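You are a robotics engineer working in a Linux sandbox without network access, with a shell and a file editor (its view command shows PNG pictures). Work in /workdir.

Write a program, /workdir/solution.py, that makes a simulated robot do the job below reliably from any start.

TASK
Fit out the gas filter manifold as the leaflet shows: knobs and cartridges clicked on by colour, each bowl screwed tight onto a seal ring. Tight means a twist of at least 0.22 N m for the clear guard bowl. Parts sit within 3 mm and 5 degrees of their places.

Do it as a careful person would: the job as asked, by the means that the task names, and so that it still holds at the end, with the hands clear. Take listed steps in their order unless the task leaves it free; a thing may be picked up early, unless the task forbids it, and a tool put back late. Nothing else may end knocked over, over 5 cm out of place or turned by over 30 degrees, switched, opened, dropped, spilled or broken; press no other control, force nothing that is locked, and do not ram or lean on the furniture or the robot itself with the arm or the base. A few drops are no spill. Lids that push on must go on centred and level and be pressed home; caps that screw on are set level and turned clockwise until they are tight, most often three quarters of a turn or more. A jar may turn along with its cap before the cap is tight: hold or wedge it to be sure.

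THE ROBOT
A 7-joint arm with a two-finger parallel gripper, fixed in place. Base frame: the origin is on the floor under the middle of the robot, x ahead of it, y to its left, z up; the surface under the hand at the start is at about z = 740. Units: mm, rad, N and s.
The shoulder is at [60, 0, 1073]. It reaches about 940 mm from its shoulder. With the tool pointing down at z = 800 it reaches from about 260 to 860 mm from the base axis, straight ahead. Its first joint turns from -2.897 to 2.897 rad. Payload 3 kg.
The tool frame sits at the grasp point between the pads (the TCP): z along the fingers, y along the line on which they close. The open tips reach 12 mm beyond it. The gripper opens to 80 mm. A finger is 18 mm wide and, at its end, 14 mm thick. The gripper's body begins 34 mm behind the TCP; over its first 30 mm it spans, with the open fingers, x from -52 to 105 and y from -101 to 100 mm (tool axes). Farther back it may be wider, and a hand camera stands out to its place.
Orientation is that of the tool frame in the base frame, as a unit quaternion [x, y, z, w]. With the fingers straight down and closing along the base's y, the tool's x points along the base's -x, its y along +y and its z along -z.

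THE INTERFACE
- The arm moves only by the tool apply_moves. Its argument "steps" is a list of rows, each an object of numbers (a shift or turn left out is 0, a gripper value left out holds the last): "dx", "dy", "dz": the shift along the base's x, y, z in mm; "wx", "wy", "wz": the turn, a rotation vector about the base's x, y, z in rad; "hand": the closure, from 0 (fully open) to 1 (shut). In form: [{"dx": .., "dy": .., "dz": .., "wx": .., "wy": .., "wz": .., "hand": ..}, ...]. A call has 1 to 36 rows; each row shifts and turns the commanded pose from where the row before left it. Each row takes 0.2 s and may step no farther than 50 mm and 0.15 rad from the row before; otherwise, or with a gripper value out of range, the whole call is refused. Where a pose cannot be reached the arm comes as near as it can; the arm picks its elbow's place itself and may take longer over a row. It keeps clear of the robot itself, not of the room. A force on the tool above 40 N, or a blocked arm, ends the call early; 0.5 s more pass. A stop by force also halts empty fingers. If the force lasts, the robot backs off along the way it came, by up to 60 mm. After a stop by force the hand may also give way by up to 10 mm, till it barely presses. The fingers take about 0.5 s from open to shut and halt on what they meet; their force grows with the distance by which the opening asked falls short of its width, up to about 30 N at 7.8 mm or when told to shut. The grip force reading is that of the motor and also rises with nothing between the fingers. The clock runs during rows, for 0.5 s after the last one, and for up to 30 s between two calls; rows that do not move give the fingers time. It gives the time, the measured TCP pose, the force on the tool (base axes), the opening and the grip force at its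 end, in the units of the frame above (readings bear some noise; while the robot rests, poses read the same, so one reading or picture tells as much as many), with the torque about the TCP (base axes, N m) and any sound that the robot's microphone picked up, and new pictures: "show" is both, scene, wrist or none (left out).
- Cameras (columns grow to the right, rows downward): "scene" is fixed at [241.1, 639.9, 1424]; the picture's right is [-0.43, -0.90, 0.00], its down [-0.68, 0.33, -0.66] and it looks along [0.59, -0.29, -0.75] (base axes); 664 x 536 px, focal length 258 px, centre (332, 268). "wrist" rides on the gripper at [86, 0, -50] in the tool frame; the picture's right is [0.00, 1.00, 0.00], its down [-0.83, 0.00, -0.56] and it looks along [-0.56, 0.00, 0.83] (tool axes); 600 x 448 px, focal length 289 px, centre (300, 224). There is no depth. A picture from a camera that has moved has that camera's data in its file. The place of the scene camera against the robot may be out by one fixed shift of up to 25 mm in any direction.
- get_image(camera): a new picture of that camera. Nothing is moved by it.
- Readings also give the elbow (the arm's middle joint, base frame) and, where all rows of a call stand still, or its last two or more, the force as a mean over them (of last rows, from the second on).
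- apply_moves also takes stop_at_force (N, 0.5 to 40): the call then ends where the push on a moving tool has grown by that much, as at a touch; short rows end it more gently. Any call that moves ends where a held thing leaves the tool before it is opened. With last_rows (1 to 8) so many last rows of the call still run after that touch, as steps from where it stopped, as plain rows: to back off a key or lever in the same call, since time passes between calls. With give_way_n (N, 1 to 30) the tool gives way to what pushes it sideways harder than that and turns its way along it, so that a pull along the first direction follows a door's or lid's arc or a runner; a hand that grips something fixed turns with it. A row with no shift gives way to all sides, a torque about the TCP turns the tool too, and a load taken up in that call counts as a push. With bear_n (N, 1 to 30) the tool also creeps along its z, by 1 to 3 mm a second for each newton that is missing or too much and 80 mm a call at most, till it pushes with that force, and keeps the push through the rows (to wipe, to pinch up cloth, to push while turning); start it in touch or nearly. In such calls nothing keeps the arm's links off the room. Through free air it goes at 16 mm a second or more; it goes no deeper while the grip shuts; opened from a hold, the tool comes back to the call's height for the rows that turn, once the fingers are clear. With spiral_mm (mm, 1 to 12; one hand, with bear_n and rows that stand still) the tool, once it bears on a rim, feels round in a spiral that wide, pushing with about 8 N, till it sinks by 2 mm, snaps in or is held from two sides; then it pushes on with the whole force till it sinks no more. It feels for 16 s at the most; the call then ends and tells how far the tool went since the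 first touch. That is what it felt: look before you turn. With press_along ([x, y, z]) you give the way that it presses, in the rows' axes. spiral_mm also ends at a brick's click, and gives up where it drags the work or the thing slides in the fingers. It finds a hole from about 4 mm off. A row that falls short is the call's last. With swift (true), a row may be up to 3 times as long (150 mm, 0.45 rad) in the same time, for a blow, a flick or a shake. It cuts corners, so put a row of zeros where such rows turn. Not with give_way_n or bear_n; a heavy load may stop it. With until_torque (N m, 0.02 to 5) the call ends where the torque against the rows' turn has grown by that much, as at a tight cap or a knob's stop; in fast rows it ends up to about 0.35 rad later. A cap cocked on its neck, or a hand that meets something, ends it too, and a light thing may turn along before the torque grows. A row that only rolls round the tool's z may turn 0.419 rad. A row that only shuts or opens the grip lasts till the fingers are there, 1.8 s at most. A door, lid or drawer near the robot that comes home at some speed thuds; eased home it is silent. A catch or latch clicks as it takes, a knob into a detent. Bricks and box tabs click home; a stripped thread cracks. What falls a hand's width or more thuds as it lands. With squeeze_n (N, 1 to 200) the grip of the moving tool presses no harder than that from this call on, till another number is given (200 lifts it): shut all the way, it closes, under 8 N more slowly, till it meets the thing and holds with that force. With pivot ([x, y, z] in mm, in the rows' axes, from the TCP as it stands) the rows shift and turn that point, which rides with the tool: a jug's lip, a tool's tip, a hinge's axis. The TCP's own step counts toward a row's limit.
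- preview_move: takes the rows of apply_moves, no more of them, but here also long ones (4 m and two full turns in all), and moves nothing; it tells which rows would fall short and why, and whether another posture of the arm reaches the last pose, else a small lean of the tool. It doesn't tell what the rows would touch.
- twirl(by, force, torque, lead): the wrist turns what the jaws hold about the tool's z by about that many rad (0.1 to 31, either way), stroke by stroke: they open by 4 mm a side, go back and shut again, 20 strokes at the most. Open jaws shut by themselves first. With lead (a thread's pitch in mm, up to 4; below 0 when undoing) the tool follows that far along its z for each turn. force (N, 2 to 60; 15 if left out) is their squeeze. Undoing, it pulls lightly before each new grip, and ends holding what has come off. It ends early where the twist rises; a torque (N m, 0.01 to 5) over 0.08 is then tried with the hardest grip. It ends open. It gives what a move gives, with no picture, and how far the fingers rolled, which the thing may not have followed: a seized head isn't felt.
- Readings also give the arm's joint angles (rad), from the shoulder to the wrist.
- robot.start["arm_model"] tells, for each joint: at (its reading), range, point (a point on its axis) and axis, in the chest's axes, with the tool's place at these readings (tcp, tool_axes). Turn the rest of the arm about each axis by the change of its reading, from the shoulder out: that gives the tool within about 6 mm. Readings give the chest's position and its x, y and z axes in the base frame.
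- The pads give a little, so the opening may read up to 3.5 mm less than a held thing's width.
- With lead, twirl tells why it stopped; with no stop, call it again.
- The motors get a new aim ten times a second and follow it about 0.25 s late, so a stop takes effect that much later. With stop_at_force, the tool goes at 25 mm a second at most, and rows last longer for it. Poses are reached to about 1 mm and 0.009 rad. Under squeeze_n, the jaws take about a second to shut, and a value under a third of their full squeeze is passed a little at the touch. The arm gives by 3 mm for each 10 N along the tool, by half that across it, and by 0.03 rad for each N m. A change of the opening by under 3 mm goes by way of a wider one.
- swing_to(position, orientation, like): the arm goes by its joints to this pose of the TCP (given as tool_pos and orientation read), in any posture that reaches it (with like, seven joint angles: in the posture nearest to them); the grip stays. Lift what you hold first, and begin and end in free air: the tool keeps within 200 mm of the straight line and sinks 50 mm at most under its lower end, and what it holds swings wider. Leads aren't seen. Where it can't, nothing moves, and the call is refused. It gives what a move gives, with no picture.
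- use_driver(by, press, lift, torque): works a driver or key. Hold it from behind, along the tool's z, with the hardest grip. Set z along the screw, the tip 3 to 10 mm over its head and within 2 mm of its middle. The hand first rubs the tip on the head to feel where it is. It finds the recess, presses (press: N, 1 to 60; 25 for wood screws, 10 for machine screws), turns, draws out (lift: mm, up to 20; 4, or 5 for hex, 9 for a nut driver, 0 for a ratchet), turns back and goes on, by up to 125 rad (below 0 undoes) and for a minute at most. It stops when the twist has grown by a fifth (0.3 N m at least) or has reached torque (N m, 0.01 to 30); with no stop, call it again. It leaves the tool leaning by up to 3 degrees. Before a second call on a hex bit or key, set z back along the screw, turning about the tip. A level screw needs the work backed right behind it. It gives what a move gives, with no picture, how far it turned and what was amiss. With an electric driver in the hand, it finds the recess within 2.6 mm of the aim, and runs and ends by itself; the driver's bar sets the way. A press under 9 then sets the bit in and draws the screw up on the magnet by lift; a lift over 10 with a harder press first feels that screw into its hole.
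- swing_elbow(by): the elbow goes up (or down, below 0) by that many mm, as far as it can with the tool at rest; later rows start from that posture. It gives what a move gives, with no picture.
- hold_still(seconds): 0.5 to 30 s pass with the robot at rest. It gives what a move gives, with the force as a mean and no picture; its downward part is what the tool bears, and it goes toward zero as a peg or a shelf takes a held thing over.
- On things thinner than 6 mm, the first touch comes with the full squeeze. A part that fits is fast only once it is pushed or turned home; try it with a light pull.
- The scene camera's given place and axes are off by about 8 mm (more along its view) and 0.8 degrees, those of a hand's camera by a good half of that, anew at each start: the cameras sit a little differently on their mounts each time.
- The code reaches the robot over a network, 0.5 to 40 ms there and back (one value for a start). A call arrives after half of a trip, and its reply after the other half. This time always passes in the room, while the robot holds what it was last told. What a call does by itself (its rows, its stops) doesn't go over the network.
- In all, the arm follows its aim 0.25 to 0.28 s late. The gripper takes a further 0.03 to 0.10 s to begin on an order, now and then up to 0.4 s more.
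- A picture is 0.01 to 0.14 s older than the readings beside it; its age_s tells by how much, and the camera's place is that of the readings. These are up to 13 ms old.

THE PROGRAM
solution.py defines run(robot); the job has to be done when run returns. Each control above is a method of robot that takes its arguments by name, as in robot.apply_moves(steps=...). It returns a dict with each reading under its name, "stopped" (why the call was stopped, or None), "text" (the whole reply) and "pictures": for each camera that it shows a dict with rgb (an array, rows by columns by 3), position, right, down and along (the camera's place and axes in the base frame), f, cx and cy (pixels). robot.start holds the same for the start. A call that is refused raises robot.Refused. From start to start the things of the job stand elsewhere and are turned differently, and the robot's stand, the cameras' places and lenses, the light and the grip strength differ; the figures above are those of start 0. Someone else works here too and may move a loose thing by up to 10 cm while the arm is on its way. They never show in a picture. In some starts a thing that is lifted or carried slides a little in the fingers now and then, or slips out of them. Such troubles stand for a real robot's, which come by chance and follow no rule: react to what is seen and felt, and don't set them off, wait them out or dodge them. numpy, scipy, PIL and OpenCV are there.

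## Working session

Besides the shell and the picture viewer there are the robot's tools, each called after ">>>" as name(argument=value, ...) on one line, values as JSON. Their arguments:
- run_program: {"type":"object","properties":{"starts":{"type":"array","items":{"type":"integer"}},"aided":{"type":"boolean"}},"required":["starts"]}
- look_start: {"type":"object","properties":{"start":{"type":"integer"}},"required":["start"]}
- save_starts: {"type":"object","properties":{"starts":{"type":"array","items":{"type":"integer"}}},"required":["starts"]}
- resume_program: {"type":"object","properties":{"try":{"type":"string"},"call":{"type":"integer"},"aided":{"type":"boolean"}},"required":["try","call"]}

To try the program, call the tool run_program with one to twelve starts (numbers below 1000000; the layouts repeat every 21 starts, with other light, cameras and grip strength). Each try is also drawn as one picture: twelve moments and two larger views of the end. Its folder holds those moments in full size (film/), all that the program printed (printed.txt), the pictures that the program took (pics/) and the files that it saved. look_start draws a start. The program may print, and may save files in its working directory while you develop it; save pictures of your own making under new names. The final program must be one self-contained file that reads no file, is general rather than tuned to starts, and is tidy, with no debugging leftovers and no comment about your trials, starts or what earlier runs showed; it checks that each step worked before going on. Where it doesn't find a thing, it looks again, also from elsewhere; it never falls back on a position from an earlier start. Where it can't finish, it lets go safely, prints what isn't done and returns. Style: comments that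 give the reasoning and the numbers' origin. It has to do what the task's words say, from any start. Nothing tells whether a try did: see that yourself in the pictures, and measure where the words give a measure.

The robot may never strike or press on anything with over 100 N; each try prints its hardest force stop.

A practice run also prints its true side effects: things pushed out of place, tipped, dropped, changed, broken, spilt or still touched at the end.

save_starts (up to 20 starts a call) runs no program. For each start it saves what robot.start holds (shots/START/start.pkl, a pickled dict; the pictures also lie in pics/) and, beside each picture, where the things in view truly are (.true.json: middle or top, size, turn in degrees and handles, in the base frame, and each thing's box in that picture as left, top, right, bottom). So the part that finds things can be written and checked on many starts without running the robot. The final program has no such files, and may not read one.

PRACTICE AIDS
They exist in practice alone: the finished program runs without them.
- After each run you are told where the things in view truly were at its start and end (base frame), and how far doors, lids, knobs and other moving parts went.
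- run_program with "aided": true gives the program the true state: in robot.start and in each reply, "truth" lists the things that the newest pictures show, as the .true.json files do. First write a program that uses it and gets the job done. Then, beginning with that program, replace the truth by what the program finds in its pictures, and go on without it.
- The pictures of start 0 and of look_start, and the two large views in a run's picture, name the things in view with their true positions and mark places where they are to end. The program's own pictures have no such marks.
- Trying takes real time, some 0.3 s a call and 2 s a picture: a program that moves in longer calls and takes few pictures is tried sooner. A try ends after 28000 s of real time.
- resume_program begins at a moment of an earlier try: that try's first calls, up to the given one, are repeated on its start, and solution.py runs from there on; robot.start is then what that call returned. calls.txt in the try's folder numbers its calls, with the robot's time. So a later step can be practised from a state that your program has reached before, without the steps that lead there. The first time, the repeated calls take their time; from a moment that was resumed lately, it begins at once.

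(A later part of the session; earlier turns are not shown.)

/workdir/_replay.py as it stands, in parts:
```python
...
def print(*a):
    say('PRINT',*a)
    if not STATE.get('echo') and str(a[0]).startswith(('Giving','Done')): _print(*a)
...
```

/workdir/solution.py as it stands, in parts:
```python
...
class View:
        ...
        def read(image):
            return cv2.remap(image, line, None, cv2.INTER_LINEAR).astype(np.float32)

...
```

```bash
cd /workdir; cat src/4_shapes.py src/5_find.py; diff v/solution_037.py solution.py | grep -c '^[<>]'
```

```text
# ---------------------------------------------------------------------------
# The things, as measured in close pictures and with the fingers
# ---------------------------------------------------------------------------

STATIONS = {"green": -88.0, "orange": 0.0, "blue": 88.0}  # along the manifold's y
STEM_ROW, PORT_ROW = -36.0, 25.0                          # along its x, away from the robot
DECK = 26.0                                               # the height of its body

# For each kind of part, in the leaflet's order: its row, the height of its underside when it is
# home, and how far above that it first has to pass over its stem, boss or nipple.
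SEATS = {"knob": (STEM_ROW, DECK + 6, 10), "ring": (PORT_ROW, DECK, 12),
         "cartridge": (PORT_ROW, DECK + 12, 10), "bowl": (PORT_ROW, DECK + 4, 8)}
SHORT = 6.0  # how far above home a part rests before it is clicked on or screwed down


class Shape:
    """The edges by which a thing shows in a picture, and the solids that it fills.

    Its frame stands in the middle of its underside. Each edge point lies on a level circle,
    at an angle that may depend on where the eye is: so one list gives the outline of a
    drum from any side. A straight edge is a row of circles without radius.
    """

    def __init__(self, kind, colour=None):
        self.kind, self.colour = kind, colour
        self.marks, self.drums, self.slabs = [], [], []

    def mark(self, shade, centre, radius, angle, spread=0, follows=0, upright=0, axial=0, face=0, sign=1, erect=0):
        """Edge points at angle + spread * (angle to the silhouette) + follows * (angle to the eye).

        upright: the edge runs along the axis. axial: it bounds the shade at its top (1) or bottom (-1).
        face: it shows only from above (1) or below (-1). erect: only while the thing stands (1) or lies (-1).
        sign: the shade is inside the circle (1), outside it (-1), or on it with no edge there (0).
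        """
        columns = (*centre, radius, angle, spread, follows, upright, axial, face, sign, erect, SHADES.index(shade))
        self.marks = np.array([*self.marks, *np.stack(np.broadcast_arrays(*np.atleast_1d(*columns)), 1)])

    def circle(self, shade, height, radius, count, at=(0, 0), **options):
        self.mark(shade, (*at, height), radius, np.arange(count) * 2 * np.pi / count, **options)

    def band(self, shade, low, high, radius, count, free=(), at=(0, 0), **options):
        """The outline of a drum; free lists its ends (-1, 1) that no other drum covers."""
        along = (np.arange(count) + 0.5) / count * 2 - 1
        for end, height in ((-1, low), (1, high)):
            centre = (*at, height)
            self.mark(shade, centre, radius, 0, along, follows=1, axial=end, face=-end * (end in free), **options)
            if end in free:
                self.mark(shade, centre, radius, np.pi * (1 + along), -along, follows=1, face=end, **options)
        for height in span(low, high, max(6, (high - low) / 8))[1:-1]:
            self.mark(shade, (*at, height), radius, 0, [-1, 1], follows=1, upright=1, **options)

    def rectangle(self, shade, height, half_x, half_y):
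        for side in (0, 1):
            sign, along = 1 - 2 * side, np.linspace(-0.92, 0.92, 12)
            self.mark(shade, (sign * half_x, along * half_y, height), 0, side * np.pi)
            self.mark(shade, (along[::2] * half_x, sign * half_y, height), 0, sign * np.pi / 2)
        self.slabs.append((0, half_x, half_y, height))

    def outline(self, p, R, eye):
        """For rows of poses: edge points, their outward normals square to the sight, and which show."""
        centres = self.marks[:, :3]
        radius, angle, spread, follows, upright, axial, face, sign, _, _ = self.marks[:, 3:].T
        to_eye = np.einsum("kj,kji->ki", eye - p, R)[:, None] - centres
        distance = np.maximum(norm(to_eye[..., :2]), 1e-6)
        angle = (angle + spread * np.arccos(np.minimum(radius / distance, 1))
                 + follows * np.arctan2(to_eye[..., 1], to_eye[..., 0]))
        cos, sin, zero = np.cos(angle), np.sin(angle), np.zeros_like(angle)
        radial = np.stack([cos, sin, zero], -1)
        tangent = np.where(upright[:, None] > 0, UP, np.stack([-sin, cos, zero], -1))
        normals = unit(np.cross(tangent, to_eye - radius[:, None] * radial))
        outward = np.where(axial != 0, axial * normals[..., 2], sign * np.sum(normals * radial, -1))
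        shown = (face * to_eye[..., 2] >= 0) & ((distance > 1.3 * radius) | (upright + np.abs(axial) == 0))
        back = R.transpose(0, 2, 1)
        points = p[:, None] + (centres + radius[:, None] * radial) @ back
        return points, np.sign(outward)[..., None] * normals @ back, shown & self.suits(R)

    def suits(self, R):
        """Which marks belong to each row's posture."""
        return np.outer(np.abs(R[:, 2, 2]) - 0.75, self.marks[:, -2]) >= 0

    def usual(self, R):
        """The marks that show from above: the measure against which a pose's edges are counted."""
        return self.suits(R) & (self.marks[:, -4] >= 0)

    @property
    def shades(self):
        return self.marks[:, -1].astype(int)

    def round(self, length, radius):
        """Declares the shape a part: one drum round its axis."""
        self.length, self.radius = length, radius
        self.drums.append((0, 0, 0, length, radius))
        return self


def knob(colour):
    shape = Shape("knob", colour)
    shape.band(colour, 0, 16.5, 12, 9, free=(-1, 1))
    shape.circle("white", 17, 6, 12, face=1)
    return shape.round(17, 12.5)


def cartridge(colour):
    shape = Shape("cartridge", colour)
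    shape.band(colour, 0, 16, 13, 7, free=(-1,))
    shape.band(colour, 78, 95, 13, 7, free=(1,))
    shape.band("white", 56, 73, 12.4, 5)
    for height in (8, 87):
        shape.circle(colour, height, 4, 4, sign=0)
    return shape.round(95, 13)


def ring():
    shape = Shape("ring")
    shape.band("black", 0, 4, 21.5, 12, free=(-1, 1))
    shape.circle("black", 4, 17, 20, face=1, sign=-1)
    shape.circle("black", 0, 17, 20, face=-1, sign=-1)
    return shape.round(4, 21.5)


def bowl():
    """The collar is a mirror: it shines only where it faces up."""
    shape = Shape("bowl")
    shape.band("black", 101, 119, 21, 12, free=(-1, 1))
    shape.band("grey", 0, 14, 22.5, 6, free=(-1, 1), erect=1)
    for height, face in ((14, 1), (0, -1)):
        shape.circle("white", height, 22, 10, face=face, erect=1)
        shape.circle("white", height, 17.3, 10, face=face, sign=-1, erect=1)
    for height, end in ((14, 1), (0, -1)):
        shape.mark("white", (0, 0, height), 22.5, 0, span(-0.6, 0.6, 0.12), follows=1, axial=end, erect=-1)
    for height in span(25, 90, 16):
        shape.mark("grey", (0, 0, height), 20, 0, [-1, 1], follows=1, upright=1, erect=-1)
    return shape.round(119, 22.5)


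def manifold():
    shape = Shape("manifold")
    shape.rectangle("white", DECK, 57.3, 134.9)
    shape.slabs.append((PORT_ROW, 9, 165, 22))  # the gas fittings at its ends
    for colour, y in STATIONS.items():
        shape.circle(colour, DECK + 0.3, 17.8, 24, at=(STEM_ROW, y))
        shape.band("brass", DECK + 1, DECK + 12, 16.4, 6, free=(-1, 1), at=(PORT_ROW, y))
        shape.drums += [(STEM_ROW, y, DECK, DECK + 6, 8), (STEM_ROW, y, DECK, DECK + 16, 3),
                        (PORT_ROW, y, DECK, DECK + 12, 16.4), (PORT_ROW, y, DECK, DECK + 22, 4)]
    return shape


def board(row, radius, height):
    """A board with three studs in a row: cartridge pegs or ring pedestals."""
    shape = Shape("board")
    shape.rectangle("grey", 10, 85, 110)
    shape.drums += [(row, y, 10, height, radius) for y in (-74, 0, 74)]
    return shape


class Thing:
    """A shape at the pose where it is believed to be."""

    def __init__(self, shape, p, R, seat=None):
        self.shape, self.p, self.R = shape, p, R
        self.standing = False   # squarely on a level support
        self.set_aside = False  # moved once to make room for another part
        self.seat = seat        # once fitted: its place in the manifold's frame
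        self.views = []         # close pictures that bear its pose out
        self.misses = 0         # tries in a row at its seat that failed

    def __str__(self):
        return " ".join(filter(None, (self.shape.colour, self.shape.kind)))

    @property
    def axis(self):
        return self.R[:, 2]

    @property
    def middle(self):
        return self.at(0, 0, self.shape.length / 2)

    def at(self, x, y, z):
        return self.p + self.R @ [x, y, z]

    def skin(self, step):
        return self.p + drum_skin(0, self.shape.length, self.shape.radius, step) @ self.R.T

    def outline(self, view, others):
        """Its edge points and their normals, and which of them the view has in sight past the other things."""
        points, normals, shown = (a[0] for a in self.shape.outline(self.p[None], self.R[None], view.eye))
        shown &= view.sees(points) & normals.any(1)
        for other in others:
            shown &= ~other.hides(points, view.eye)
        return points, normals, shown

    def covers(self, points, margin):
        """Which points lie in a part, or within the margin of it."""
        local = (points - self.p) @ self.R
        return ((norm(local[..., :2]) < self.shape.radius + margin)
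                & (np.abs(local[..., 2] - self.shape.length / 2) < self.shape.length / 2 + margin))

    def hides(self, points, eye):
        """Which points lie behind a part, or behind the manifold's body, seen from the eye."""
        if self.shape.slabs:
            points, eye = (points - self.p) @ self.R, (eye - self.p) @ self.R
            at_deck = points + (eye - points) * (DECK - points[:, 2:]) / (eye[2] - points[:, 2:])
            return (points[:, 2] < DECK - 3) & (np.abs(at_deck[:, :2]) < self.shape.slabs[0][1:3]).all(1)
        rays = unit(points - eye)
        nearest = rays @ (self.middle - eye)
        depths = nearest[:, None] + span(-1, 1, 0.1) * np.hypot(self.shape.length / 2, self.shape.radius)
        in_front = depths < norm(points - eye)[:, None]
        return (self.covers(eye + rays[:, None] * depths[..., None], 1.5) & in_front).any(1)


def drum_skin(low, high, radius, step):
    """Points on the side and the ends of an upright drum."""
    angle, height = grid(span(0, 2 * np.pi, step / max(radius, 1)), span(low, high, step)).T
    ends = grid(span(-radius, radius, step), span(-radius, radius, step), [low, high])
    return np.r_[np.c_[radius * np.cos(angle), radius * np.sin(angle), height], ends[norm(ends[:, :2]) < radius]]


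def lowest(shape, p, axis):
    """Height of a part's lowest point, for rows of poses."""
    rise = axis[..., 2]
    return p[..., 2] + np.minimum(rise, 0) * shape.length - shape.radius * np.sqrt(np.maximum(1 - rise ** 2, 0))


# ---------------------------------------------------------------------------
# Finding things in pictures: seeds, then a coarse search, then a fit to the edges
# ---------------------------------------------------------------------------

def likeness(shape, p, R, views, reach, others=()):
    """Mean edge contrast of rows of poses: near 1 for a plain sight of the thing, 0 for none."""
    total, seen, usual = np.zeros(len(p)), np.zeros(len(p)), shape.usual(R)
    for view in views:
        points, normals, shown = shape.outline(p, R, view.eye)
        contrast, in_sight = view.contrast(points, normals, shape.shades, reach)
        for other in others:
            in_sight = in_sight & ~other.hides(points[0], view.eye)
        # A mark that the pose turns away counts 0.4: less than one found, more than one missed.
        total += np.sum(((contrast - 0.4) * shown + 0.4 * usual) * in_sight, 1)
        seen += np.sum(usual * in_sight, 1)
    return total / np.maximum(seen, 0.5 * len(views) * usual.sum(1))  # a glimpse of a corner proves little


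def seeds(views, shade, plan, heights, size, floor, hollow=False):
    """Middles of blobs (or level hoops) of that size above the floor that show the shade from all sides; best first."""
    # Black begins above the boards' grey; the colours are full at 1.5.
    low, high = (2.2, 3.2) if shade == "black" else (0.1, 1.0)
    total, count = np.zeros((2, len(heights), plan.size, plan.size), np.float32)
    for view in views:
        image = np.float32(np.dstack([ramp(view.maps[SHADES.index(shade)] / FULL, low, high) * view.open, view.open]))
        for layer, height in enumerate(heights):
            laid = view.on_plane(image, plan, height)
            total[layer] += laid[..., 0]
            count[layer] += laid[..., 1]
    agreed = (total / np.maximum(count, min(3, len(views)))) ** 2 * (heights[:, None, None] > floor)
    if hollow:
        inward = size / 2 - norm(np.indices((13, 13)).T - 6) * plan.cell
        rim, hole = np.abs(inward) < 0.7 * plan.cell, inward > 1.5 * plan.cell
        blobs = ndimage.convolve(ndimage.gaussian_filter1d(agreed, 0.7, 0), [rim / rim.sum() - hole / hole.sum()])
    else:
        blur = size / plan.cell / 4
        borders = ("constant" if len(heights) > 1 else "nearest", "nearest", "nearest")
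        blobs = ndimage.gaussian_filter(agreed, blur, mode=borders)
        blobs -= ndimage.gaussian_filter(blobs, (0, 3 * blur, 3 * blur))
    cells = np.argwhere((blobs == ndimage.maximum_filter(blobs, 5)) & (blobs > 0.02))
    cells = cells[np.argsort(-blobs[tuple(cells.T)])]
    return np.c_[plan.points(cells[:, 1:]), heights[cells[:, 0]]]


def climb(score, p, R, pivot, spread, random):
    """Improves rows of poses by breeding the best. spread: mm and rad, each about the base's axes."""
    for size in (1, 0.8, 0.6, 0.45, 0.3, 0.2, 0):
        scores = score(p, R, max(2.0, 4.5 * size))
        best = np.argsort(-scores)[:10]
        if size == 0:
            return scores[best[0]], p[best[0]], R[best[0]]
        parents = np.repeat(best, 9)
        step = random.normal(size=(len(parents), 6)) * spread * size
        step[::9] = 0
        centres = p[parents] + R[parents] @ pivot + step[:, :3]
        R = turn(step[:, 3:]) @ R[parents]
        p = centres - R @ pivot


def nearest_views(point, views):
    return sorted((view for view in views if view.sees(point)), key=lambda view: norm(view.eye - point))[:6]


def search_part(shape, seed, views, random):
    """The best pose of a part with its coloured or black piece near a seed, and its likeness."""
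    views = nearest_views(seed, views)
    anchors = {"cartridge": (8, 40, 87), "bowl": (110,)}.get(shape.kind, (shape.length / 2,))
    tilt = min(7 / shape.length, 0.2)
    level = yawed(random.uniform(0, 2 * np.pi, 300))[:, 0]
    # Standing comes first and gets a bonus: a free pose fits stray edges a little better.
    postures = [(np.tile(UP, (120, 1)), 0, 0.09), (unit(level + random.normal(size=(300, 1)) * 0.1 * UP), tilt, 0),
                (unit(random.normal(size=(300, 3))), tilt, 0), (np.tile(-UP, (60, 1)), 0, 0)]

    def score(p, R, reach):
        return likeness(shape, p, R, views, reach) * (lowest(shape, p, R[:, :, 2]) > TABLE - 3)

    found = [(0, None)]
    for axes, tilt, bonus in postures:
        axes = axes if shape.kind != "ring" else axes[axes[:, 2] > 0]  # a ring has no top or bottom
        p = seed + random.normal(size=axes.shape) * shape.radius / 4 - random.choice(anchors, (len(axes), 1)) * axes
        sunk = TABLE - lowest(shape, p, axes)
        p[:, 2] += np.maximum(sunk, 0)
        resting = (sunk < 15) & (sunk > -55)  # nothing to rest on is higher than the manifold's nipples
        if len(views) > 2 and resting.sum() > 5:
            R = frame_along(axes[resting])
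            value, p, R = climb(score, p[resting], R, UP * shape.length / 2, [3, 3, 3, tilt, tilt, tilt], random)
            found.append((value + bonus, Thing(shape, p, R)))
            found[-1][1].standing = bonus > 0
    return max(found, key=lambda pair: pair[0])


def leeway(shift, twist, axes=np.eye(3)):
    """How far a pose may be out along and about three axes, as the columns of a 6 x 6 matrix."""
    return np.kron(np.eye(2), axes) * np.r_[np.broadcast_to(shift, 3), np.broadcast_to(twist, 3)]


def fit(thing, views, freedom, others=(), pivot=np.zeros(3), reaches=(6, 4, 3, 2, 2), mount=None):
    """Moves a thing within its leeway till its outline lies on the edges in the pictures.

    Given a mount, the camera's mounting error is solved for as well and written into it.
    Returns, for each view, the share of the outline that found an edge within a pixel.
    """
    start, R, shape = thing.at(*pivot), thing.R, thing.shape
    if mount is not None:
        freedom = block_diag(freedom, leeway(8, 0.015))  # the task's figures for a camera's error
    x = np.zeros(freedom.shape[1])
    for reach in reaches:
        rows, misses, weights, shares = [], [], [], []
        for view in views:
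            points, normals, shown = thing.outline(view, others)
            offset, weight, scale = view.edges(points, normals, shape.shades, reach)
            row = np.c_[normals, np.cross(points - thing.at(*pivot), normals)]
            if mount is not None:
                row = np.c_[row, -normals @ view.axes, -np.cross(points - view.eye, normals) @ view.axes]
            rows.append(row @ freedom * scale[:, None])
            misses.append(offset * scale)
            weights.append(weight * shown)
            shares.append(np.sum((weights[-1] > 0.2) & (np.abs(misses[-1]) < 1)) / max(shown.sum(), 8))
        rows, misses, weights = map(np.concatenate, (rows, misses, weights))
        step, trust = np.zeros_like(x), weights
        for _ in range(4):  # edges count as good to half a pixel; stray ones fade out
            weighted = rows.T * trust / 0.5 ** 2
            step = np.linalg.solve(weighted @ rows + np.eye(len(x)), weighted @ misses - x)
            trust = weights / (1 + ((misses - rows @ step) / (0.25 * reach)) ** 2)
        x = x + step
        change = freedom @ x
        thing.R = turn(change[3:6]) @ R
        thing.p = start + change[:3] - thing.R @ pivot
        if mount is not None:
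            mount += (freedom @ step)[6:]
            for view in views:
                view.remount(mount)
    return np.array(shares)


def search_hold(grip, arm, view):
    """Updates a held part's pose in the tool frame from one picture. Returns whether it has gone askew.

    Mostly it just slides down between the pads. A picture tells that to about 2 mm; less counts as 0.
    A swing or a shift to the side has to show plainly, since glare and things behind it mimic those.
    """
    shape, pads = grip.shape, np.array([0, 1, 0])
    down = unit(-arm.R[2] * (1 - pads))
    height = np.clip((5 * UP - grip.p) @ grip.axis, 0, shape.length)  # where the pads have it
    lever = max(height, shape.length - height, 25)
    sway = min(30, 0.7 * lever)
    # In mm: down, across, and the swing of its far end.
    moves = np.r_[grid(span(-4, 24, 0.5), [0], [0]), grid(span(-4, 20, 1.5), span(-8, 8, 2), span(-sway, sway, 1.5))]
    if shape.kind == "knob":  # it has no lever to swing by, and glare on its top would pass for a swing or a rise
        moves = grid(span(-1.5, 24, 0.5), [0], [0])
    R = turn(np.outer(moves[:, 2] / lever, pads)) @ grip.R
    p = grip.at(0, 0, height) + moves[:, :2] @ [down, np.cross(pads, down)] - height * R[:, :, 2]
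    spine = p[:, None] + span(0, shape.length, 4)[:, None] * R[:, None, :, 2]
    between_pads = ((np.abs(spine[..., 0]) < 11) & (spine[..., 2] < 13)).any(1)
    score = likeness(shape, arm.p + p @ arm.R.T, arm.R @ R, [view], 1.5) * between_pads
    score -= 0.004 * norm(moves)  # of two equal fits, the nearer is the likelier
    aside = np.abs(moves[:, 1:]).max(1)
    askew = score.max() > max(0.58, score[aside < 2.1].max() + 0.12)
    best = np.argmax(score - (aside > 0) * (not askew))
    if askew or score[best] > max(0.35, score[(aside == 0) & (norm(moves) < 1.6)].max() + 0.05):
        grip.p, grip.R = p[best], R[best]
    return askew


def search_manifold(view, random):
    """The manifold in one picture, from any of its coloured discs, with its likeness."""
    shape, plan = manifold(), Plan(view.eye, 700, 4)
    yaws, found = yawed(np.arange(0, 2 * np.pi, 0.04)), [(0, None)]
    for colour, y in STATIONS.items():
        for seed in seeds([view], colour, plan, np.array([TABLE + DECK]), 36, TABLE)[:4]:
            # The height stays free, since the camera's place is not yet known well.
            value, p, R = climb(lambda p, R, reach: likeness(shape, p, R, [view], reach),
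                                seed - yaws @ [STEM_ROW, y, DECK], yaws, UP * DECK, [3, 3, 4, 0, 0, 0.02], random)
            found.append((value, Thing(shape, p, R)))
    return max(found, key=lambda pair: pair[0])


94
```

```bash
cd /workdir; python3 -m pyflakes solution.py 2>&1 | head; python3 -c "import ast;ast.parse(open('solution.py').read())"; cp solution.py v/solution_043.py; rm -rf v/src_043; cp -r src v/src_043; grep -n "truth\|pickle\|open(" solution.py | head
```

```text
python3.13: No module named pyflakes
```

>>> run_program(starts=[220,221,222,223,224,225,226,227,228,229,230,231])

```text
start 220: the program ran to its end; ended at 1191 s after 571 calls; force stops 0; side effects: none; picture: runs/043_start220/film.png
truly, at the start (base frame, mm): black seal ring middle [85.0, 764.0, 760.0], turned -39.0 degrees; black seal ring middle [142.0, 717.0, 760.0], turned -39.0 degrees; black seal ring middle [200.0, 670.0, 760.0], turned -39.0 degrees; blue valve knob middle [595.0, 248.0, 754.0], turned 150.0 degrees; blue oil cartridge middle [648.0, 332.0, 797.0], turned -42.0 degrees; clear guard bowl middle [116.0, 855.0, 809.0], turned 33.0 degrees; orange valve knob middle [543.0, 322.0, 758.0], turned -68.0 degrees; orange water cartridge middle [725.0, 298.0, 797.0], turned -17.0 degrees; clear guard bowl middle [285.0, 828.0, 799.0], turned 32.0 degrees; green valve knob middle [661.0, 218.0, 758.0], turned -143.0 degrees; green oxygen cartridge middle [594.0, 388.0, 797.0], turned -33.0 degrees; clear guard bowl middle [363.0, 762.0, 761.0], turned -75.0 degrees; filter manifold middle [424.0, 580.0, 764.0], turned -45.0 degrees; bowl board middle [167.0, 746.0, 751.0], turned -39.0 degrees
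truly, at the end (base frame, mm): blue valve knob middle [336.0, 617.0, 781.0], turned 55.0 degrees; blue oil cartridge middle [380.0, 660.0, 826.0], turned -13.0 degrees; clear guard bowl middle [442.0, 597.0, 829.0], turned -64.0 degrees; orange valve knob middle [398.0, 554.0, 781.0], turned 36.0 degrees; orange water cartridge middle [442.0, 597.0, 826.0], turned 12.0 degrees; clear guard bowl middle [503.0, 534.0, 829.0], turned 76.0 degrees; green valve knob middle [460.0, 492.0, 781.0], turned -145.0 degrees; green oxygen cartridge middle [503.0, 534.0, 826.0], turned -19.0 degrees; clear guard bowl middle [380.0, 660.0, 829.0], turned 111.0 degrees; filter manifold middle [424.0, 580.0, 764.0], turned -46.0 degrees; cartridge board middle [667.0, 312.0, 749.0], turned -40.0 degrees; gas filter leaflet middle [820.0, 679.0, 873.0], turned -27.0 degrees; bowl board middle [167.0, 747.0, 751.0], turned -39.0 degrees
truly, parts that move: white sample mailer right front ear turns from 90 (shut) to 0 (open) degrees: -0 at the start, -0 to -0 on the way, -0 at the end; white sample mailer left front ear turns from 90 (shut) to 0 (open) degrees: -0 at the start, -0 to -0 on the way, -0 at the end; white sample mailer front wall turns from 90 (shut) to 0 (open) degrees: 0 at the start, 0 to 0 on the way, 0 at the end
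Trying again: the blue knob was not where it had been.
Done: all knobs, rings, cartridges and bowls are fitted.

start 221: the program ran to its end; ended at 1175 s after 593 calls; force stops 0; side effects: none; picture: runs/043_start221/film.png
truly, at the start (base frame, mm): black seal ring middle [528.0, 536.0, 760.0], turned -91.0 degrees; black seal ring middle [527.0, 462.0, 760.0], turned -91.0 degrees; black seal ring middle [526.0, 388.0, 760.0], turned -91.0 degrees; blue valve knob middle [467.0, -140.0, 752.0], turned -95.0 degrees; blue oil cartridge middle [580.0, -161.0, 797.0], turned 25.0 degrees; clear guard bowl middle [604.0, 641.0, 762.0], turned -178.0 degrees; orange valve knob middle [553.0, -84.0, 758.0], turned -122.0 degrees; orange water cartridge middle [585.0, -281.0, 787.0], turned -87.0 degrees; clear guard bowl middle [621.0, 437.0, 809.0], turned -7.0 degrees; green valve knob middle [483.0, -284.0, 748.0], turned -162.0 degrees; green oxygen cartridge middle [683.0, -84.0, 787.0], turned 143.0 degrees; clear guard bowl middle [711.0, 404.0, 799.0], turned -60.0 degrees; filter manifold middle [610.0, 160.0, 764.0], turned -90.0 degrees
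truly, at the end (base frame, mm): blue valve knob middle [574.0, 248.0, 781.0], turned -85.0 degrees; blue oil cartridge middle [635.0, 248.0, 826.0], turned 70.0 degrees; clear guard bowl middle [635.0, 248.0, 829.0], turned -130.0 degrees; orange valve knob middle [574.0, 160.0, 781.0], turned -167.0 degrees; orange water cartridge middle [636.0, 160.0, 826.0], turned -42.0 degrees; clear guard bowl middle [635.0, 72.0, 829.0], turned -67.0 degrees; green valve knob middle [574.0, 72.0, 781.0], turned 153.0 degrees; green oxygen cartridge middle [635.0, 72.0, 826.0], turned 158.0 degrees; clear guard bowl middle [635.0, 160.0, 829.0], turned -68.0 degrees; filter manifold middle [610.0, 160.0, 764.0], turned -90.0 degrees; gas filter leaflet middle [867.0, -65.0, 873.0], turned -103.0 degrees; cartridge board middle [570.0, -150.0, 749.0], turned -90.0 degrees; bowl board middle [565.0, 462.0, 751.0], turned -91.0 degrees
Trying again: the blue knob is the other way round.
Done: all knobs, rings, cartridges and bowls are fitted.

start 222: the program ran to its end; ended at 1142 s after 551 calls; force stops 0; side effects: none; picture: runs/043_start222/film.png
truly, at the start (base frame, mm): black seal ring middle [-8.0, 761.0, 760.0], turned -45.0 degrees; black seal ring middle [44.0, 709.0, 760.0], turned -45.0 degrees; black seal ring middle [96.0, 656.0, 760.0], turned -45.0 degrees; blue valve knob middle [498.0, 302.0, 758.0], turned -97.0 degrees; blue oil cartridge middle [560.0, 339.0, 797.0], turned 22.0 degrees; clear guard bowl middle [95.0, 827.0, 809.0], turned 88.0 degrees; orange valve knob middle [433.0, 316.0, 758.0], turned -37.0 degrees; orange water cartridge middle [683.0, 246.0, 787.0], turned 129.0 degrees; clear guard bowl middle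 [188.0, 839.0, 762.0], turned -43.0 degrees; green valve knob middle [593.0, 234.0, 758.0], turned 35.0 degrees; green oxygen cartridge middle [461.0, 365.0, 797.0], turned -51.0 degrees; clear guard bowl middle [224.0, 740.0, 799.0], turned 120.0 degrees; filter manifold middle [318.0, 544.0, 764.0], turned -45.0 degrees; cartridge board middle [515.0, 302.0, 749.0], turned -37.0 degrees
truly, at the end (base frame, mm): blue valve knob middle [230.0, 581.0, 781.0], turned -37.0 degrees; blue oil cartridge middle [274.0, 624.0, 826.0], turned 66.0 degrees; clear guard bowl middle [336.0, 561.0, 829.0], turned 75.0 degrees; orange valve knob middle [292.0, 518.0, 781.0], turned 98.0 degrees; orange water cartridge middle [336.0, 562.0, 826.0], turned 173.0 degrees; clear guard bowl middle [274.0, 624.0, 829.0], turned 96.0 degrees; green valve knob middle [354.0, 456.0, 781.0], turned 124.0 degrees; green oxygen cartridge middle [398.0, 499.0, 826.0], turned -37.0 degrees; clear guard bowl middle [398.0, 499.0, 829.0], turned 94.0 degrees; filter manifold middle [318.0, 544.0, 764.0], turned -45.0 degrees; gas filter leaflet middle [667.0, 612.0, 873.0], turned -55.0 degrees; cartridge board middle [515.0, 302.0, 749.0], turned -37.0 degrees; bowl board middle [71.0, 735.0, 751.0], turned -45.0 degrees
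Trying again: the arm was stopped on its way (stopped in row 17: the held thing left the tool; the commanded pose is now the measured one).
Trying again: the ring is not in the fingers.
Done: all knobs, rings, cartridges and bowls are fitted.

start 223: the program ran to its end; ended at 1119 s after 529 calls; force stops 0; side effects: none; picture: runs/043_start223/film.png
truly, at the start (base frame, mm): black seal ring middle [493.0, 659.0, 760.0], turned -98.0 degrees; black seal ring middle [483.0, 586.0, 760.0], turned -98.0 degrees; black seal ring middle [473.0, 512.0, 760.0], turned -98.0 degrees; blue valve knob middle [483.0, -23.0, 758.0], turned 110.0 degrees; blue oil cartridge middle [586.0, -24.0, 797.0], turned 134.0 degrees; clear guard bowl middle [533.0, 718.0, 799.0], turned -167.0 degrees; orange valve knob middle [391.0, 36.0, 748.0], turned 98.0 degrees; orange water cartridge middle [608.0, -216.0, 753.0], turned -176.0 degrees; clear guard bowl middle [626.0, 558.0, 799.0], turned 107.0 degrees; green valve knob middle [530.0, -169.0, 753.0], turned 173.0 degrees; green oxygen cartridge middle [534.0, 55.0, 797.0], turned 76.0 degrees; clear guard bowl middle [541.0, 513.0, 809.0], turned 12.0 degrees; bowl board middle [520.0, 580.0, 751.0], turned -98.0 degrees; filter manifold middle [560.0, 260.0, 764.0], turned -90.0 degrees
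truly, at the end (base frame, mm): blue valve knob middle [525.0, 348.0, 781.0], turned 140.0 degrees; blue oil cartridge middle [586.0, 348.0, 826.0], turned 162.0 degrees; clear guard bowl middle [586.0, 347.0, 829.0], turned 6.0 degrees; orange valve knob middle [524.0, 260.0, 781.0], turned 127.0 degrees; orange water cartridge middle [585.0, 260.0, 826.0], turned -5.0 degrees; clear guard bowl middle [585.0, 259.0, 829.0], turned 81.0 degrees; green valve knob middle [523.0, 172.0, 781.0], turned 122.0 degrees; green oxygen cartridge middle [584.0, 171.0, 826.0], turned 90.0 degrees; clear guard bowl middle [584.0, 171.0, 829.0], turned -18.0 degrees; filter manifold middle [560.0, 260.0, 764.0], turned -91.0 degrees; cartridge board middle [522.0, -48.0, 749.0], turned -87.0 degrees; gas filter leaflet middle [941.0, 39.0, 873.0], turned -80.0 degrees; bowl board middle [520.0, 580.0, 751.0], turned -98.0 degrees
Done: all knobs, rings, cartridges and bowls are fitted.

start 224: the program ran to its end; ended at 981 s after 447 calls; force stops 0; side effects: none; picture: runs/043_start224/film.png
truly, at the start (base frame, mm): black seal ring middle [68.0, 666.0, 760.0], turned -44.0 degrees; black seal ring middle [121.0, 614.0, 760.0], turned -44.0 degrees; black seal ring middle [174.0, 562.0, 760.0], turned -44.0 degrees; blue valve knob middle [567.0, 195.0, 758.0], turned 107.0 degrees; blue oil cartridge middle [648.0, 311.0, 787.0], turned -13.0 degrees; clear guard bowl middle [158.0, 820.0, 799.0], turned 9.0 degrees; orange valve knob middle [478.0, 171.0, 748.0], turned -26.0 degrees; orange water cartridge middle [700.0, 174.0, 797.0], turned -60.0 degrees; clear guard bowl middle [230.0, 720.0, 799.0], turned -67.0 degrees; green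 valve knob middle [569.0, 107.0, 758.0], turned -155.0 degrees; green oxygen cartridge middle [535.0, 279.0, 797.0], turned -86.0 degrees; clear guard bowl middle [228.0, 609.0, 809.0], turned -172.0 degrees; cartridge board middle [584.0, 204.0, 749.0], turned -47.0 degrees; filter manifold middle [389.0, 474.0, 764.0], turned -45.0 degrees
truly, at the end (base frame, mm): blue valve knob middle [301.0, 511.0, 781.0], turned -133.0 degrees; blue oil cartridge middle [345.0, 554.0, 826.0], turned 17.0 degrees; clear guard bowl middle [345.0, 554.0, 829.0], turned 3.0 degrees; orange valve knob middle [363.0, 448.0, 781.0], turned -11.0 degrees; orange water cartridge middle [407.0, 492.0, 826.0], turned -16.0 degrees; clear guard bowl middle [407.0, 491.0, 829.0], turned -82.0 degrees; green valve knob middle [425.0, 386.0, 781.0], turned -125.0 degrees; green oxygen cartridge middle [469.0, 429.0, 826.0], turned -71.0 degrees; clear guard bowl middle [469.0, 429.0, 829.0], turned 162.0 degrees; filter manifold middle [389.0, 474.0, 764.0], turned -45.0 degrees; cartridge board middle [584.0, 204.0, 749.0], turned -47.0 degrees; bowl board middle [147.0, 641.0, 751.0], turned -44.0 degrees; gas filter leaflet middle [801.0, 598.0, 873.0], turned -38.0 degrees
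Done: all knobs, rings, cartridges and bowls are fitted.

start 225: the program ran to its end; ended at 1193 s after 584 calls; force stops 0; side effects: none; picture: runs/043_start225/film.png
truly, at the start (base frame, mm): black seal ring middle [75.0, 715.0, 760.0], turned -44.0 degrees; black seal ring middle [128.0, 663.0, 760.0], turned -44.0 degrees; black seal ring middle [180.0, 611.0, 760.0], turned -44.0 degrees; blue valve knob middle [548.0, 194.0, 754.0], turned -27.0 degrees; blue oil cartridge middle [660.0, 273.0, 797.0], turned -128.0 degrees; clear guard bowl middle [153.0, 857.0, 799.0], turned 162.0 degrees; orange valve knob middle [493.0, 221.0, 752.0], turned -37.0 degrees; orange water cartridge middle [760.0, 183.0, 787.0], turned 64.0 degrees; clear guard bowl middle [265.0, 806.0, 761.0], turned 129.0 degrees; green valve knob middle [663.0, 161.0, 758.0], turned 59.0 degrees; green oxygen cartridge middle [543.0, 335.0, 797.0], turned 46.0 degrees; clear guard bowl middle [254.0, 642.0, 809.0], turned 121.0 degrees; cartridge board middle [615.0, 262.0, 749.0], turned -45.0 degrees; filter manifold middle [424.0, 509.0, 764.0], turned -45.0 degrees
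truly, at the end (base frame, mm): blue valve knob middle [337.0, 545.0, 781.0], turned 18.0 degrees; blue oil cartridge middle [380.0, 589.0, 826.0], turned -98.0 degrees; clear guard bowl middle [442.0, 526.0, 829.0], turned -124.0 degrees; orange valve knob middle [399.0, 483.0, 781.0], turned 137.0 degrees; orange water cartridge middle [442.0, 526.0, 826.0], turned 108.0 degrees; clear guard bowl middle [380.0, 588.0, 829.0], turned -23.0 degrees; green valve knob middle [461.0, 421.0, 781.0], turned 103.0 degrees; green oxygen cartridge middle [505.0, 464.0, 826.0], turned 60.0 degrees; clear guard bowl middle [504.0, 464.0, 829.0], turned 113.0 degrees; filter manifold middle [424.0, 508.0, 764.0], turned -45.0 degrees; cartridge board middle [615.0, 262.0, 749.0], turned -45.0 degrees; gas filter leaflet middle [789.0, 541.0, 873.0], turned -37.0 degrees; bowl board middle [154.0, 690.0, 751.0], turned -44.0 degrees
Done: all knobs, rings, cartridges and bowls are fitted.

start 226: the program ran to its end; ended at 998 s after 488 calls; force stops 0; side effects: none; picture: runs/043_start226/film.png
truly, at the start (base frame, mm): black seal ring middle [524.0, 451.0, 760.0], turned -84.0 degrees; blue valve knob middle [549.0, -56.0, 758.0], turned 78.0 degrees; blue oil cartridge middle [708.0, -90.0, 787.0], turned 52.0 degrees; clear guard bowl middle [716.0, 557.0, 799.0], turned -157.0 degrees; orange valve knob middle [483.0, -2.0, 758.0], turned 131.0 degrees; orange water cartridge middle [688.0, -214.0, 787.0], turned -36.0 degrees; clear guard bowl middle [686.0, 490.0, 799.0], turned -172.0 degrees; green valve knob middle [520.0, -199.0, 758.0], turned 65.0 degrees; green oxygen cartridge middle [701.0, 5.0, 787.0], turned -103.0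 degrees; clear guard bowl middle [607.0, 459.0, 809.0], turned -84.0 degrees; cartridge board middle [544.0, -103.0, 749.0], turned -84.0 degrees; filter manifold middle [610.0, 210.0, 764.0], turned -90.0 degrees
truly, at the end (base frame, mm): blue valve knob middle [575.0, 297.0, 781.0], turned 115.0 degrees; blue oil cartridge middle [636.0, 298.0, 826.0], turned 97.0 degrees; clear guard bowl middle [636.0, 297.0, 829.0], turned -85.0 degrees; orange valve knob middle [574.0, 209.0, 781.0], turned 161.0 degrees; orange water cartridge middle [636.0, 209.0, 826.0], turned -7.0 degrees; clear guard bowl middle [635.0, 209.0, 829.0], turned 172.0 degrees; green valve knob middle [574.0, 121.0, 781.0], turned 94.0 degrees; green oxygen cartridge middle [635.0, 121.0, 826.0], turned -88.0 degrees; clear guard bowl middle [635.0, 121.0, 829.0], turned -140.0 degrees; filter manifold middle [610.0, 209.0, 764.0], turned -90.0 degrees; cartridge board middle [544.0, -103.0, 749.0], turned -84.0 degrees; bowl board middle [553.0, 528.0, 751.0], turned -84.0 degrees; gas filter leaflet middle [991.0, -12.0, 873.0], turned -86.0 degrees
Trying again: the blue knob was not where it had been.
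Done: all knobs, rings, cartridges and bowls are fitted.

start 227: the program ran to its end; ended at 1132 s after 572 calls; force stops 0; side effects: none; picture: runs/043_start227/film.png
truly, at the start (base frame, mm): blue valve knob middle [489.0, 157.0, 748.0], turned -34.0 degrees; blue oil cartridge middle [675.0, 258.0, 797.0], turned 169.0 degrees; clear guard bowl middle [66.0, 784.0, 799.0], turned -77.0 degrees; orange valve knob middle [448.0, 211.0, 748.0], turned 127.0 degrees; orange water cartridge middle [685.0, 187.0, 797.0], turned -154.0 degrees; clear guard bowl middle [214.0, 826.0, 761.0], turned 140.0 degrees; green valve knob middle [661.0, 81.0, 748.0], turned -70.0 degrees; green oxygen cartridge middle [578.0, 286.0, 797.0], turned 143.0 degrees; clear guard bowl middle [259.0, 744.0, 799.0], turned 56.0 degrees; cartridge board middle [590.0, 229.0, 749.0], turned -44.0 degrees; filter manifold middle [389.0, 474.0, 764.0], turned -45.0 degrees
truly, at the end (base frame, mm): blue valve knob middle [301.0, 509.0, 781.0], turned -28.0 degrees; blue oil cartridge middle [344.0, 553.0, 826.0], turned -161.0 degrees; clear guard bowl middle [406.0, 491.0, 829.0], turned -106.0 degrees; orange valve knob middle [363.0, 447.0, 781.0], turned 142.0 degrees; orange water cartridge middle [406.0, 491.0, 826.0], turned -109.0 degrees; clear guard bowl middle [344.0, 553.0, 829.0], turned -131.0 degrees; green valve knob middle [426.0, 385.0, 781.0], turned 34.0 degrees; green oxygen cartridge middle [469.0, 428.0, 826.0], turned 158.0 degrees; clear guard bowl middle [469.0, 428.0, 829.0], turned 13.0 degrees; filter manifold middle [389.0, 473.0, 764.0], turned -45.0 degrees; cartridge board middle [590.0, 229.0, 749.0], turned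 -44.0 degrees; gas filter leaflet middle [770.0, 541.0, 873.0], turned -44.0 degrees; bowl board middle [139.0, 668.0, 751.0], turned -43.0 degrees
truly, parts that move: white sample mailer right front ear turns from 90 (shut) to 0 (open) degrees: -0 at the start, -0 to -0 on the way, -0 at the end; white sample mailer front wall turns from 90 (shut) to 0 (open) degrees: 0 at the start, 0 to 0 on the way, 0 at the end; white sample mailer left front ear turns from 90 (shut) to 0 (open) degrees: -0 at the start, -0 to -0 on the way, -0 at the end; white sample mailer right outer wall turns from 90 (shut) to 0 (open) degrees: -0 at the start, -0 to -0 on the way, -0 at the end
Trying again: the blue knob was not where it had been.
Trying again: the arm was stopped on its way (stopped in row 36: the held thing left the tool; the commanded pose is now the measured one).
Trying again: the bowl is not in the fingers.
Done: all knobs, rings, cartridges and bowls are fitted.

start 228: the program ran to its end; ended at 982 s after 459 calls; force stops 0; side effects: none; picture: runs/043_start228/film.png
truly, at the start (base frame, mm): black seal ring middle [482.0, 496.0, 760.0], turned -90.0 degrees; blue valve knob middle [453.0, -42.0, 758.0], turned -80.0 degrees; blue oil cartridge middle [536.0, -28.0, 797.0], turned -80.0 degrees; clear guard bowl middle [651.0, 692.0, 799.0], turned -128.0 degrees; orange valve knob middle [439.0, 2.0, 758.0], turned 155.0 degrees; orange water cartridge middle [659.0, -72.0, 787.0], turned 144.0 degrees; clear guard bowl middle [632.0, 617.0, 799.0], turned 58.0 degrees; green valve knob middle [544.0, -190.0, 748.0], turned 106.0 degrees; green oxygen cartridge middle [659.0, -14.0, 787.0], turned -5.0 degrees; clear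 guard bowl middle [658.0, 489.0, 799.0], turned 94.0 degrees; cartridge board middle [491.0, -35.0, 749.0], turned -80.0 degrees; filter manifold middle [560.0, 260.0, 764.0], turned -90.0 degrees
truly, at the end (base frame, mm): blue valve knob middle [524.0, 348.0, 781.0], turned 84.0 degrees; blue oil cartridge middle [585.0, 349.0, 826.0], turned -50.0 degrees; clear guard bowl middle [585.0, 348.0, 829.0], turned 67.0 degrees; orange valve knob middle [524.0, 260.0, 781.0], turned -115.0 degrees; orange water cartridge middle [585.0, 261.0, 826.0], turned 174.0 degrees; clear guard bowl middle [585.0, 260.0, 829.0], turned 72.0 degrees; green valve knob middle [525.0, 172.0, 781.0], turned 136.0 degrees; green oxygen cartridge middle [586.0, 172.0, 825.0], turned 53.0 degrees; clear guard bowl middle [586.0, 172.0, 829.0], turned 38.0 degrees; filter manifold middle [560.0, 260.0, 764.0], turned -90.0 degrees; cartridge board middle [491.0, -35.0, 749.0], turned -80.0 degrees; gas filter leaflet middle [891.0, 24.0, 873.0], turned -84.0 degrees; bowl board middle [520.0, 570.0, 751.0], turned -90.0 degrees
Done: all knobs, rings, cartridges and bowls are fitted.

start 229: the program ran to its end; ended at 1264 s after 643 calls; force stops 0; side effects: none; picture: runs/043_start229/film.png
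truly, at the start (base frame, mm): black seal ring middle [-13.0, 759.0, 760.0], turned -44.0 degrees; black seal ring middle [40.0, 707.0, 760.0], turned -44.0 degrees; black seal ring middle [93.0, 655.0, 760.0], turned -44.0 degrees; blue valve knob middle [482.0, 312.0, 758.0], turned 10.0 degrees; blue oil cartridge middle [597.0, 361.0, 753.0], turned 133.0 degrees; clear guard bowl middle [146.0, 844.0, 799.0], turned -172.0 degrees; orange valve knob middle [394.0, 294.0, 758.0], turned -15.0 degrees; orange water cartridge middle [667.0, 231.0, 787.0], turned 46.0 degrees; clear guard bowl middle [90.0, 745.0, 809.0], turned 139.0 degrees; green valve knob middle [480.0, 193.0, 758.0], turned 115.0 degrees; green oxygen cartridge middle [554.0, 433.0, 787.0], turned -123.0 degrees; clear guard bowl middle [250.0, 778.0, 761.0], turned -47.0 degrees; filter manifold middle [318.0, 544.0, 764.0], turned -45.0 degrees
truly, at the end (base frame, mm): blue valve knob middle [231.0, 582.0, 781.0], turned 55.0 degrees; blue oil cartridge middle [274.0, 626.0, 826.0], turned -71.0 degrees; clear guard bowl middle [336.0, 563.0, 829.0], turned -177.0 degrees; orange valve knob middle [293.0, 520.0, 781.0], turned 3.0 degrees; orange water cartridge middle [336.0, 564.0, 826.0], turned 91.0 degrees; clear guard bowl middle [398.0, 501.0, 829.0], turned 95.0 degrees; green valve knob middle [355.0, 458.0, 781.0], turned 145.0 degrees; clear guard bowl middle [274.0, 625.0, 829.0], turned 135.0 degrees; filter manifold middle [318.0, 545.0, 764.0], turned -45.0 degrees; cartridge board middle [491.0, 270.0, 749.0], turned -50.0 degrees; gas filter leaflet middle [715.0, 670.0, 873.0], turned -42.0 degrees; bowl board middle [67.0, 734.0, 751.0], turned -44.0 degrees
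Trying again: the orange knob was not where it had been.
Done: all knobs, rings, cartridges and bowls are fitted.

start 230: the program ran to its end; ended at 946 s after 428 calls; force stops 0; side effects: none; picture: runs/043_start230/film.png
truly, at the start (base frame, mm): black seal ring middle [503.0, 605.0, 760.0], turned -79.0 degrees; black seal ring middle [518.0, 533.0, 760.0], turned -79.0 degrees; black seal ring middle [532.0, 460.0, 760.0], turned -79.0 degrees; blue valve knob middle [593.0, -77.0, 758.0], turned 66.0 degrees; blue oil cartridge middle [686.0, -71.0, 787.0], turned 149.0 degrees; clear guard bowl middle [708.0, 615.0, 799.0], turned -44.0 degrees; orange valve knob middle [552.0, -30.0, 758.0], turned 56.0 degrees; orange water cartridge middle [692.0, -140.0, 787.0], turned -166.0 degrees; clear guard bowl middle [588.0, 527.0, 809.0], turned 162.0 degrees; green valve knob middle [583.0, -242.0, 748.0], turned 109.0 degrees; green oxygen cartridge middle [669.0, -4.0, 787.0], turned -6.0 degrees; clear guard bowl middle [712.0, 398.0, 799.0], turned -178.0 degrees; filter manifold middle [610.0, 210.0, 764.0], turned -90.0 degrees; bowl board middle [555.0, 540.0, 751.0], turned -79.0 degrees
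truly, at the end (base frame, mm): blue valve knob middle [575.0, 299.0, 781.0], turned 111.0 degrees; blue oil cartridge middle [636.0, 298.0, 826.0], turned -152.0 degrees; clear guard bowl middle [636.0, 298.0, 829.0], turned 41.0 degrees; orange valve knob middle [574.0, 211.0, 781.0], turned 71.0 degrees; orange water cartridge middle [636.0, 210.0, 826.0], turned -136.0 degrees; clear guard bowl middle [635.0, 122.0, 829.0], turned 104.0 degrees; green valve knob middle [574.0, 123.0, 781.0], turned -161.0 degrees; green oxygen cartridge middle [635.0, 122.0, 826.0], turned 38.0 degrees; clear guard bowl middle [635.0, 210.0, 829.0], turned 136.0 degrees; filter manifold middle [610.0, 210.0, 764.0], turned -90.0 degrees; gas filter leaflet middle [867.0, -2.0, 873.0], turned -101.0 degrees; cartridge board middle [566.0, -96.0, 749.0], turned -92.0 degrees
Done: all knobs, rings, cartridges and bowls are fitted.

start 231: the program ran to its end; ended at 1206 s after 599 calls; force stops 0; side effects: none; picture: runs/043_start231/film.png
truly, at the start (base frame, mm): black seal ring middle [533.0, 642.0, 760.0], turned -89.0 degrees; black seal ring middle [535.0, 568.0, 760.0], turned -89.0 degrees; black seal ring middle [537.0, 494.0, 760.0], turned -89.0 degrees; blue valve knob middle [567.0, -37.0, 758.0], turned -105.0 degrees; blue oil cartridge middle [702.0, -105.0, 787.0], turned -155.0 degrees; clear guard bowl middle [607.0, 707.0, 799.0], turned 143.0 degrees; orange valve knob middle [532.0, 24.0, 758.0], turned -90.0 degrees; orange water cartridge middle [647.0, -175.0, 787.0], turned -163.0 degrees; clear guard bowl middle [650.0, 626.0, 809.0], turned -49.0 degrees; green valve knob middle [552.0, -199.0, 748.0], turned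 -78.0 degrees; green oxygen cartridge middle [720.0, 1.0, 753.0], turned 84.0 degrees; clear guard bowl middle [599.0, 388.0, 786.0], turned 174.0 degrees; cartridge board middle [570.0, -50.0, 749.0], turned -90.0 degrees
truly, at the end (base frame, mm): blue valve knob middle [574.0, 348.0, 781.0], turned -75.0 degrees; blue oil cartridge middle [635.0, 348.0, 826.0], turned -112.0 degrees; clear guard bowl middle [634.0, 260.0, 829.0], turned 8.0 degrees; orange valve knob middle [573.0, 260.0, 781.0], turned -61.0 degrees; orange water cartridge middle [635.0, 260.0, 826.0], turned -118.0 degrees; clear guard bowl middle [634.0, 172.0, 829.0], turned -34.0 degrees; green valve knob middle [573.0, 172.0, 781.0], turned -108.0 degrees; green oxygen cartridge middle [634.0, 173.0, 826.0], turned -166.0 degrees; clear guard bowl middle [635.0, 348.0, 829.0], turned -48.0 degrees; filter manifold middle [609.0, 260.0, 764.0], turned -90.0 degrees; gas filter leaflet middle [885.0, 63.0, 873.0], turned -100.0 degrees; cartridge board middle [570.0, -50.0, 749.0], turned -90.0 degrees; bowl board middle [573.0, 569.0, 751.0], turned -89.0 degrees
Done: all knobs, rings, cartridges and bowls are fitted.
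```

```bash
cd /workdir; cat t_end.py; python3 t_end.py 043; python3 -c "
from PIL import Image; print(Image.open('/tmp/end_043.png').size)"; for d in runs/043_*; do echo $d $(grep -c -i "twirl" $d/calls.txt); done; grep -i twirl runs/043_start229/calls.txt | cut -c1-300
```

```text
import glob,os,sys,numpy as np,cv2
tiles=[]
for d in sorted(glob.glob(f'runs/{sys.argv[1]}_*')):
    f=sorted(glob.glob(d+'/pics/*_wrist.png'),key=lambda f:int(os.path.basename(f).split('_')[0]))[-3]
    im=np.ascontiguousarray(cv2.imread(f)[::-1,::-1][110:340,110:490]); im=cv2.resize(im,None,fx=1.3,fy=1.3,interpolation=cv2.INTER_CUBIC)
    cv2.putText(im,d.split('start')[1],(6,22),0,0.7,(0,255,255),2); tiles.append(im)
while len(tiles)%3: tiles.append(tiles[0]*0)
cv2.imwrite(f'/tmp/end_{sys.argv[1]}.png',np.concatenate([np.concatenate(tiles[i:i+3],1) for i in range(0,len(tiles),3)]))
(1482, 1196)
runs/043_start220 6
runs/043_start221 6
runs/043_start222 6
runs/043_start223 6
runs/043_start224 6
runs/043_start225 6
runs/043_start226 6
runs/043_start227 6
runs/043_start228 6
runs/043_start229 6
runs/043_start230 6
runs/043_start231 6
474 787.0 s twirl
475 826.6 s twirl
517 944.5 s twirl
518 985.5 s twirl
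625 1202.5 s twirl
626 1242.1 s twirl
```

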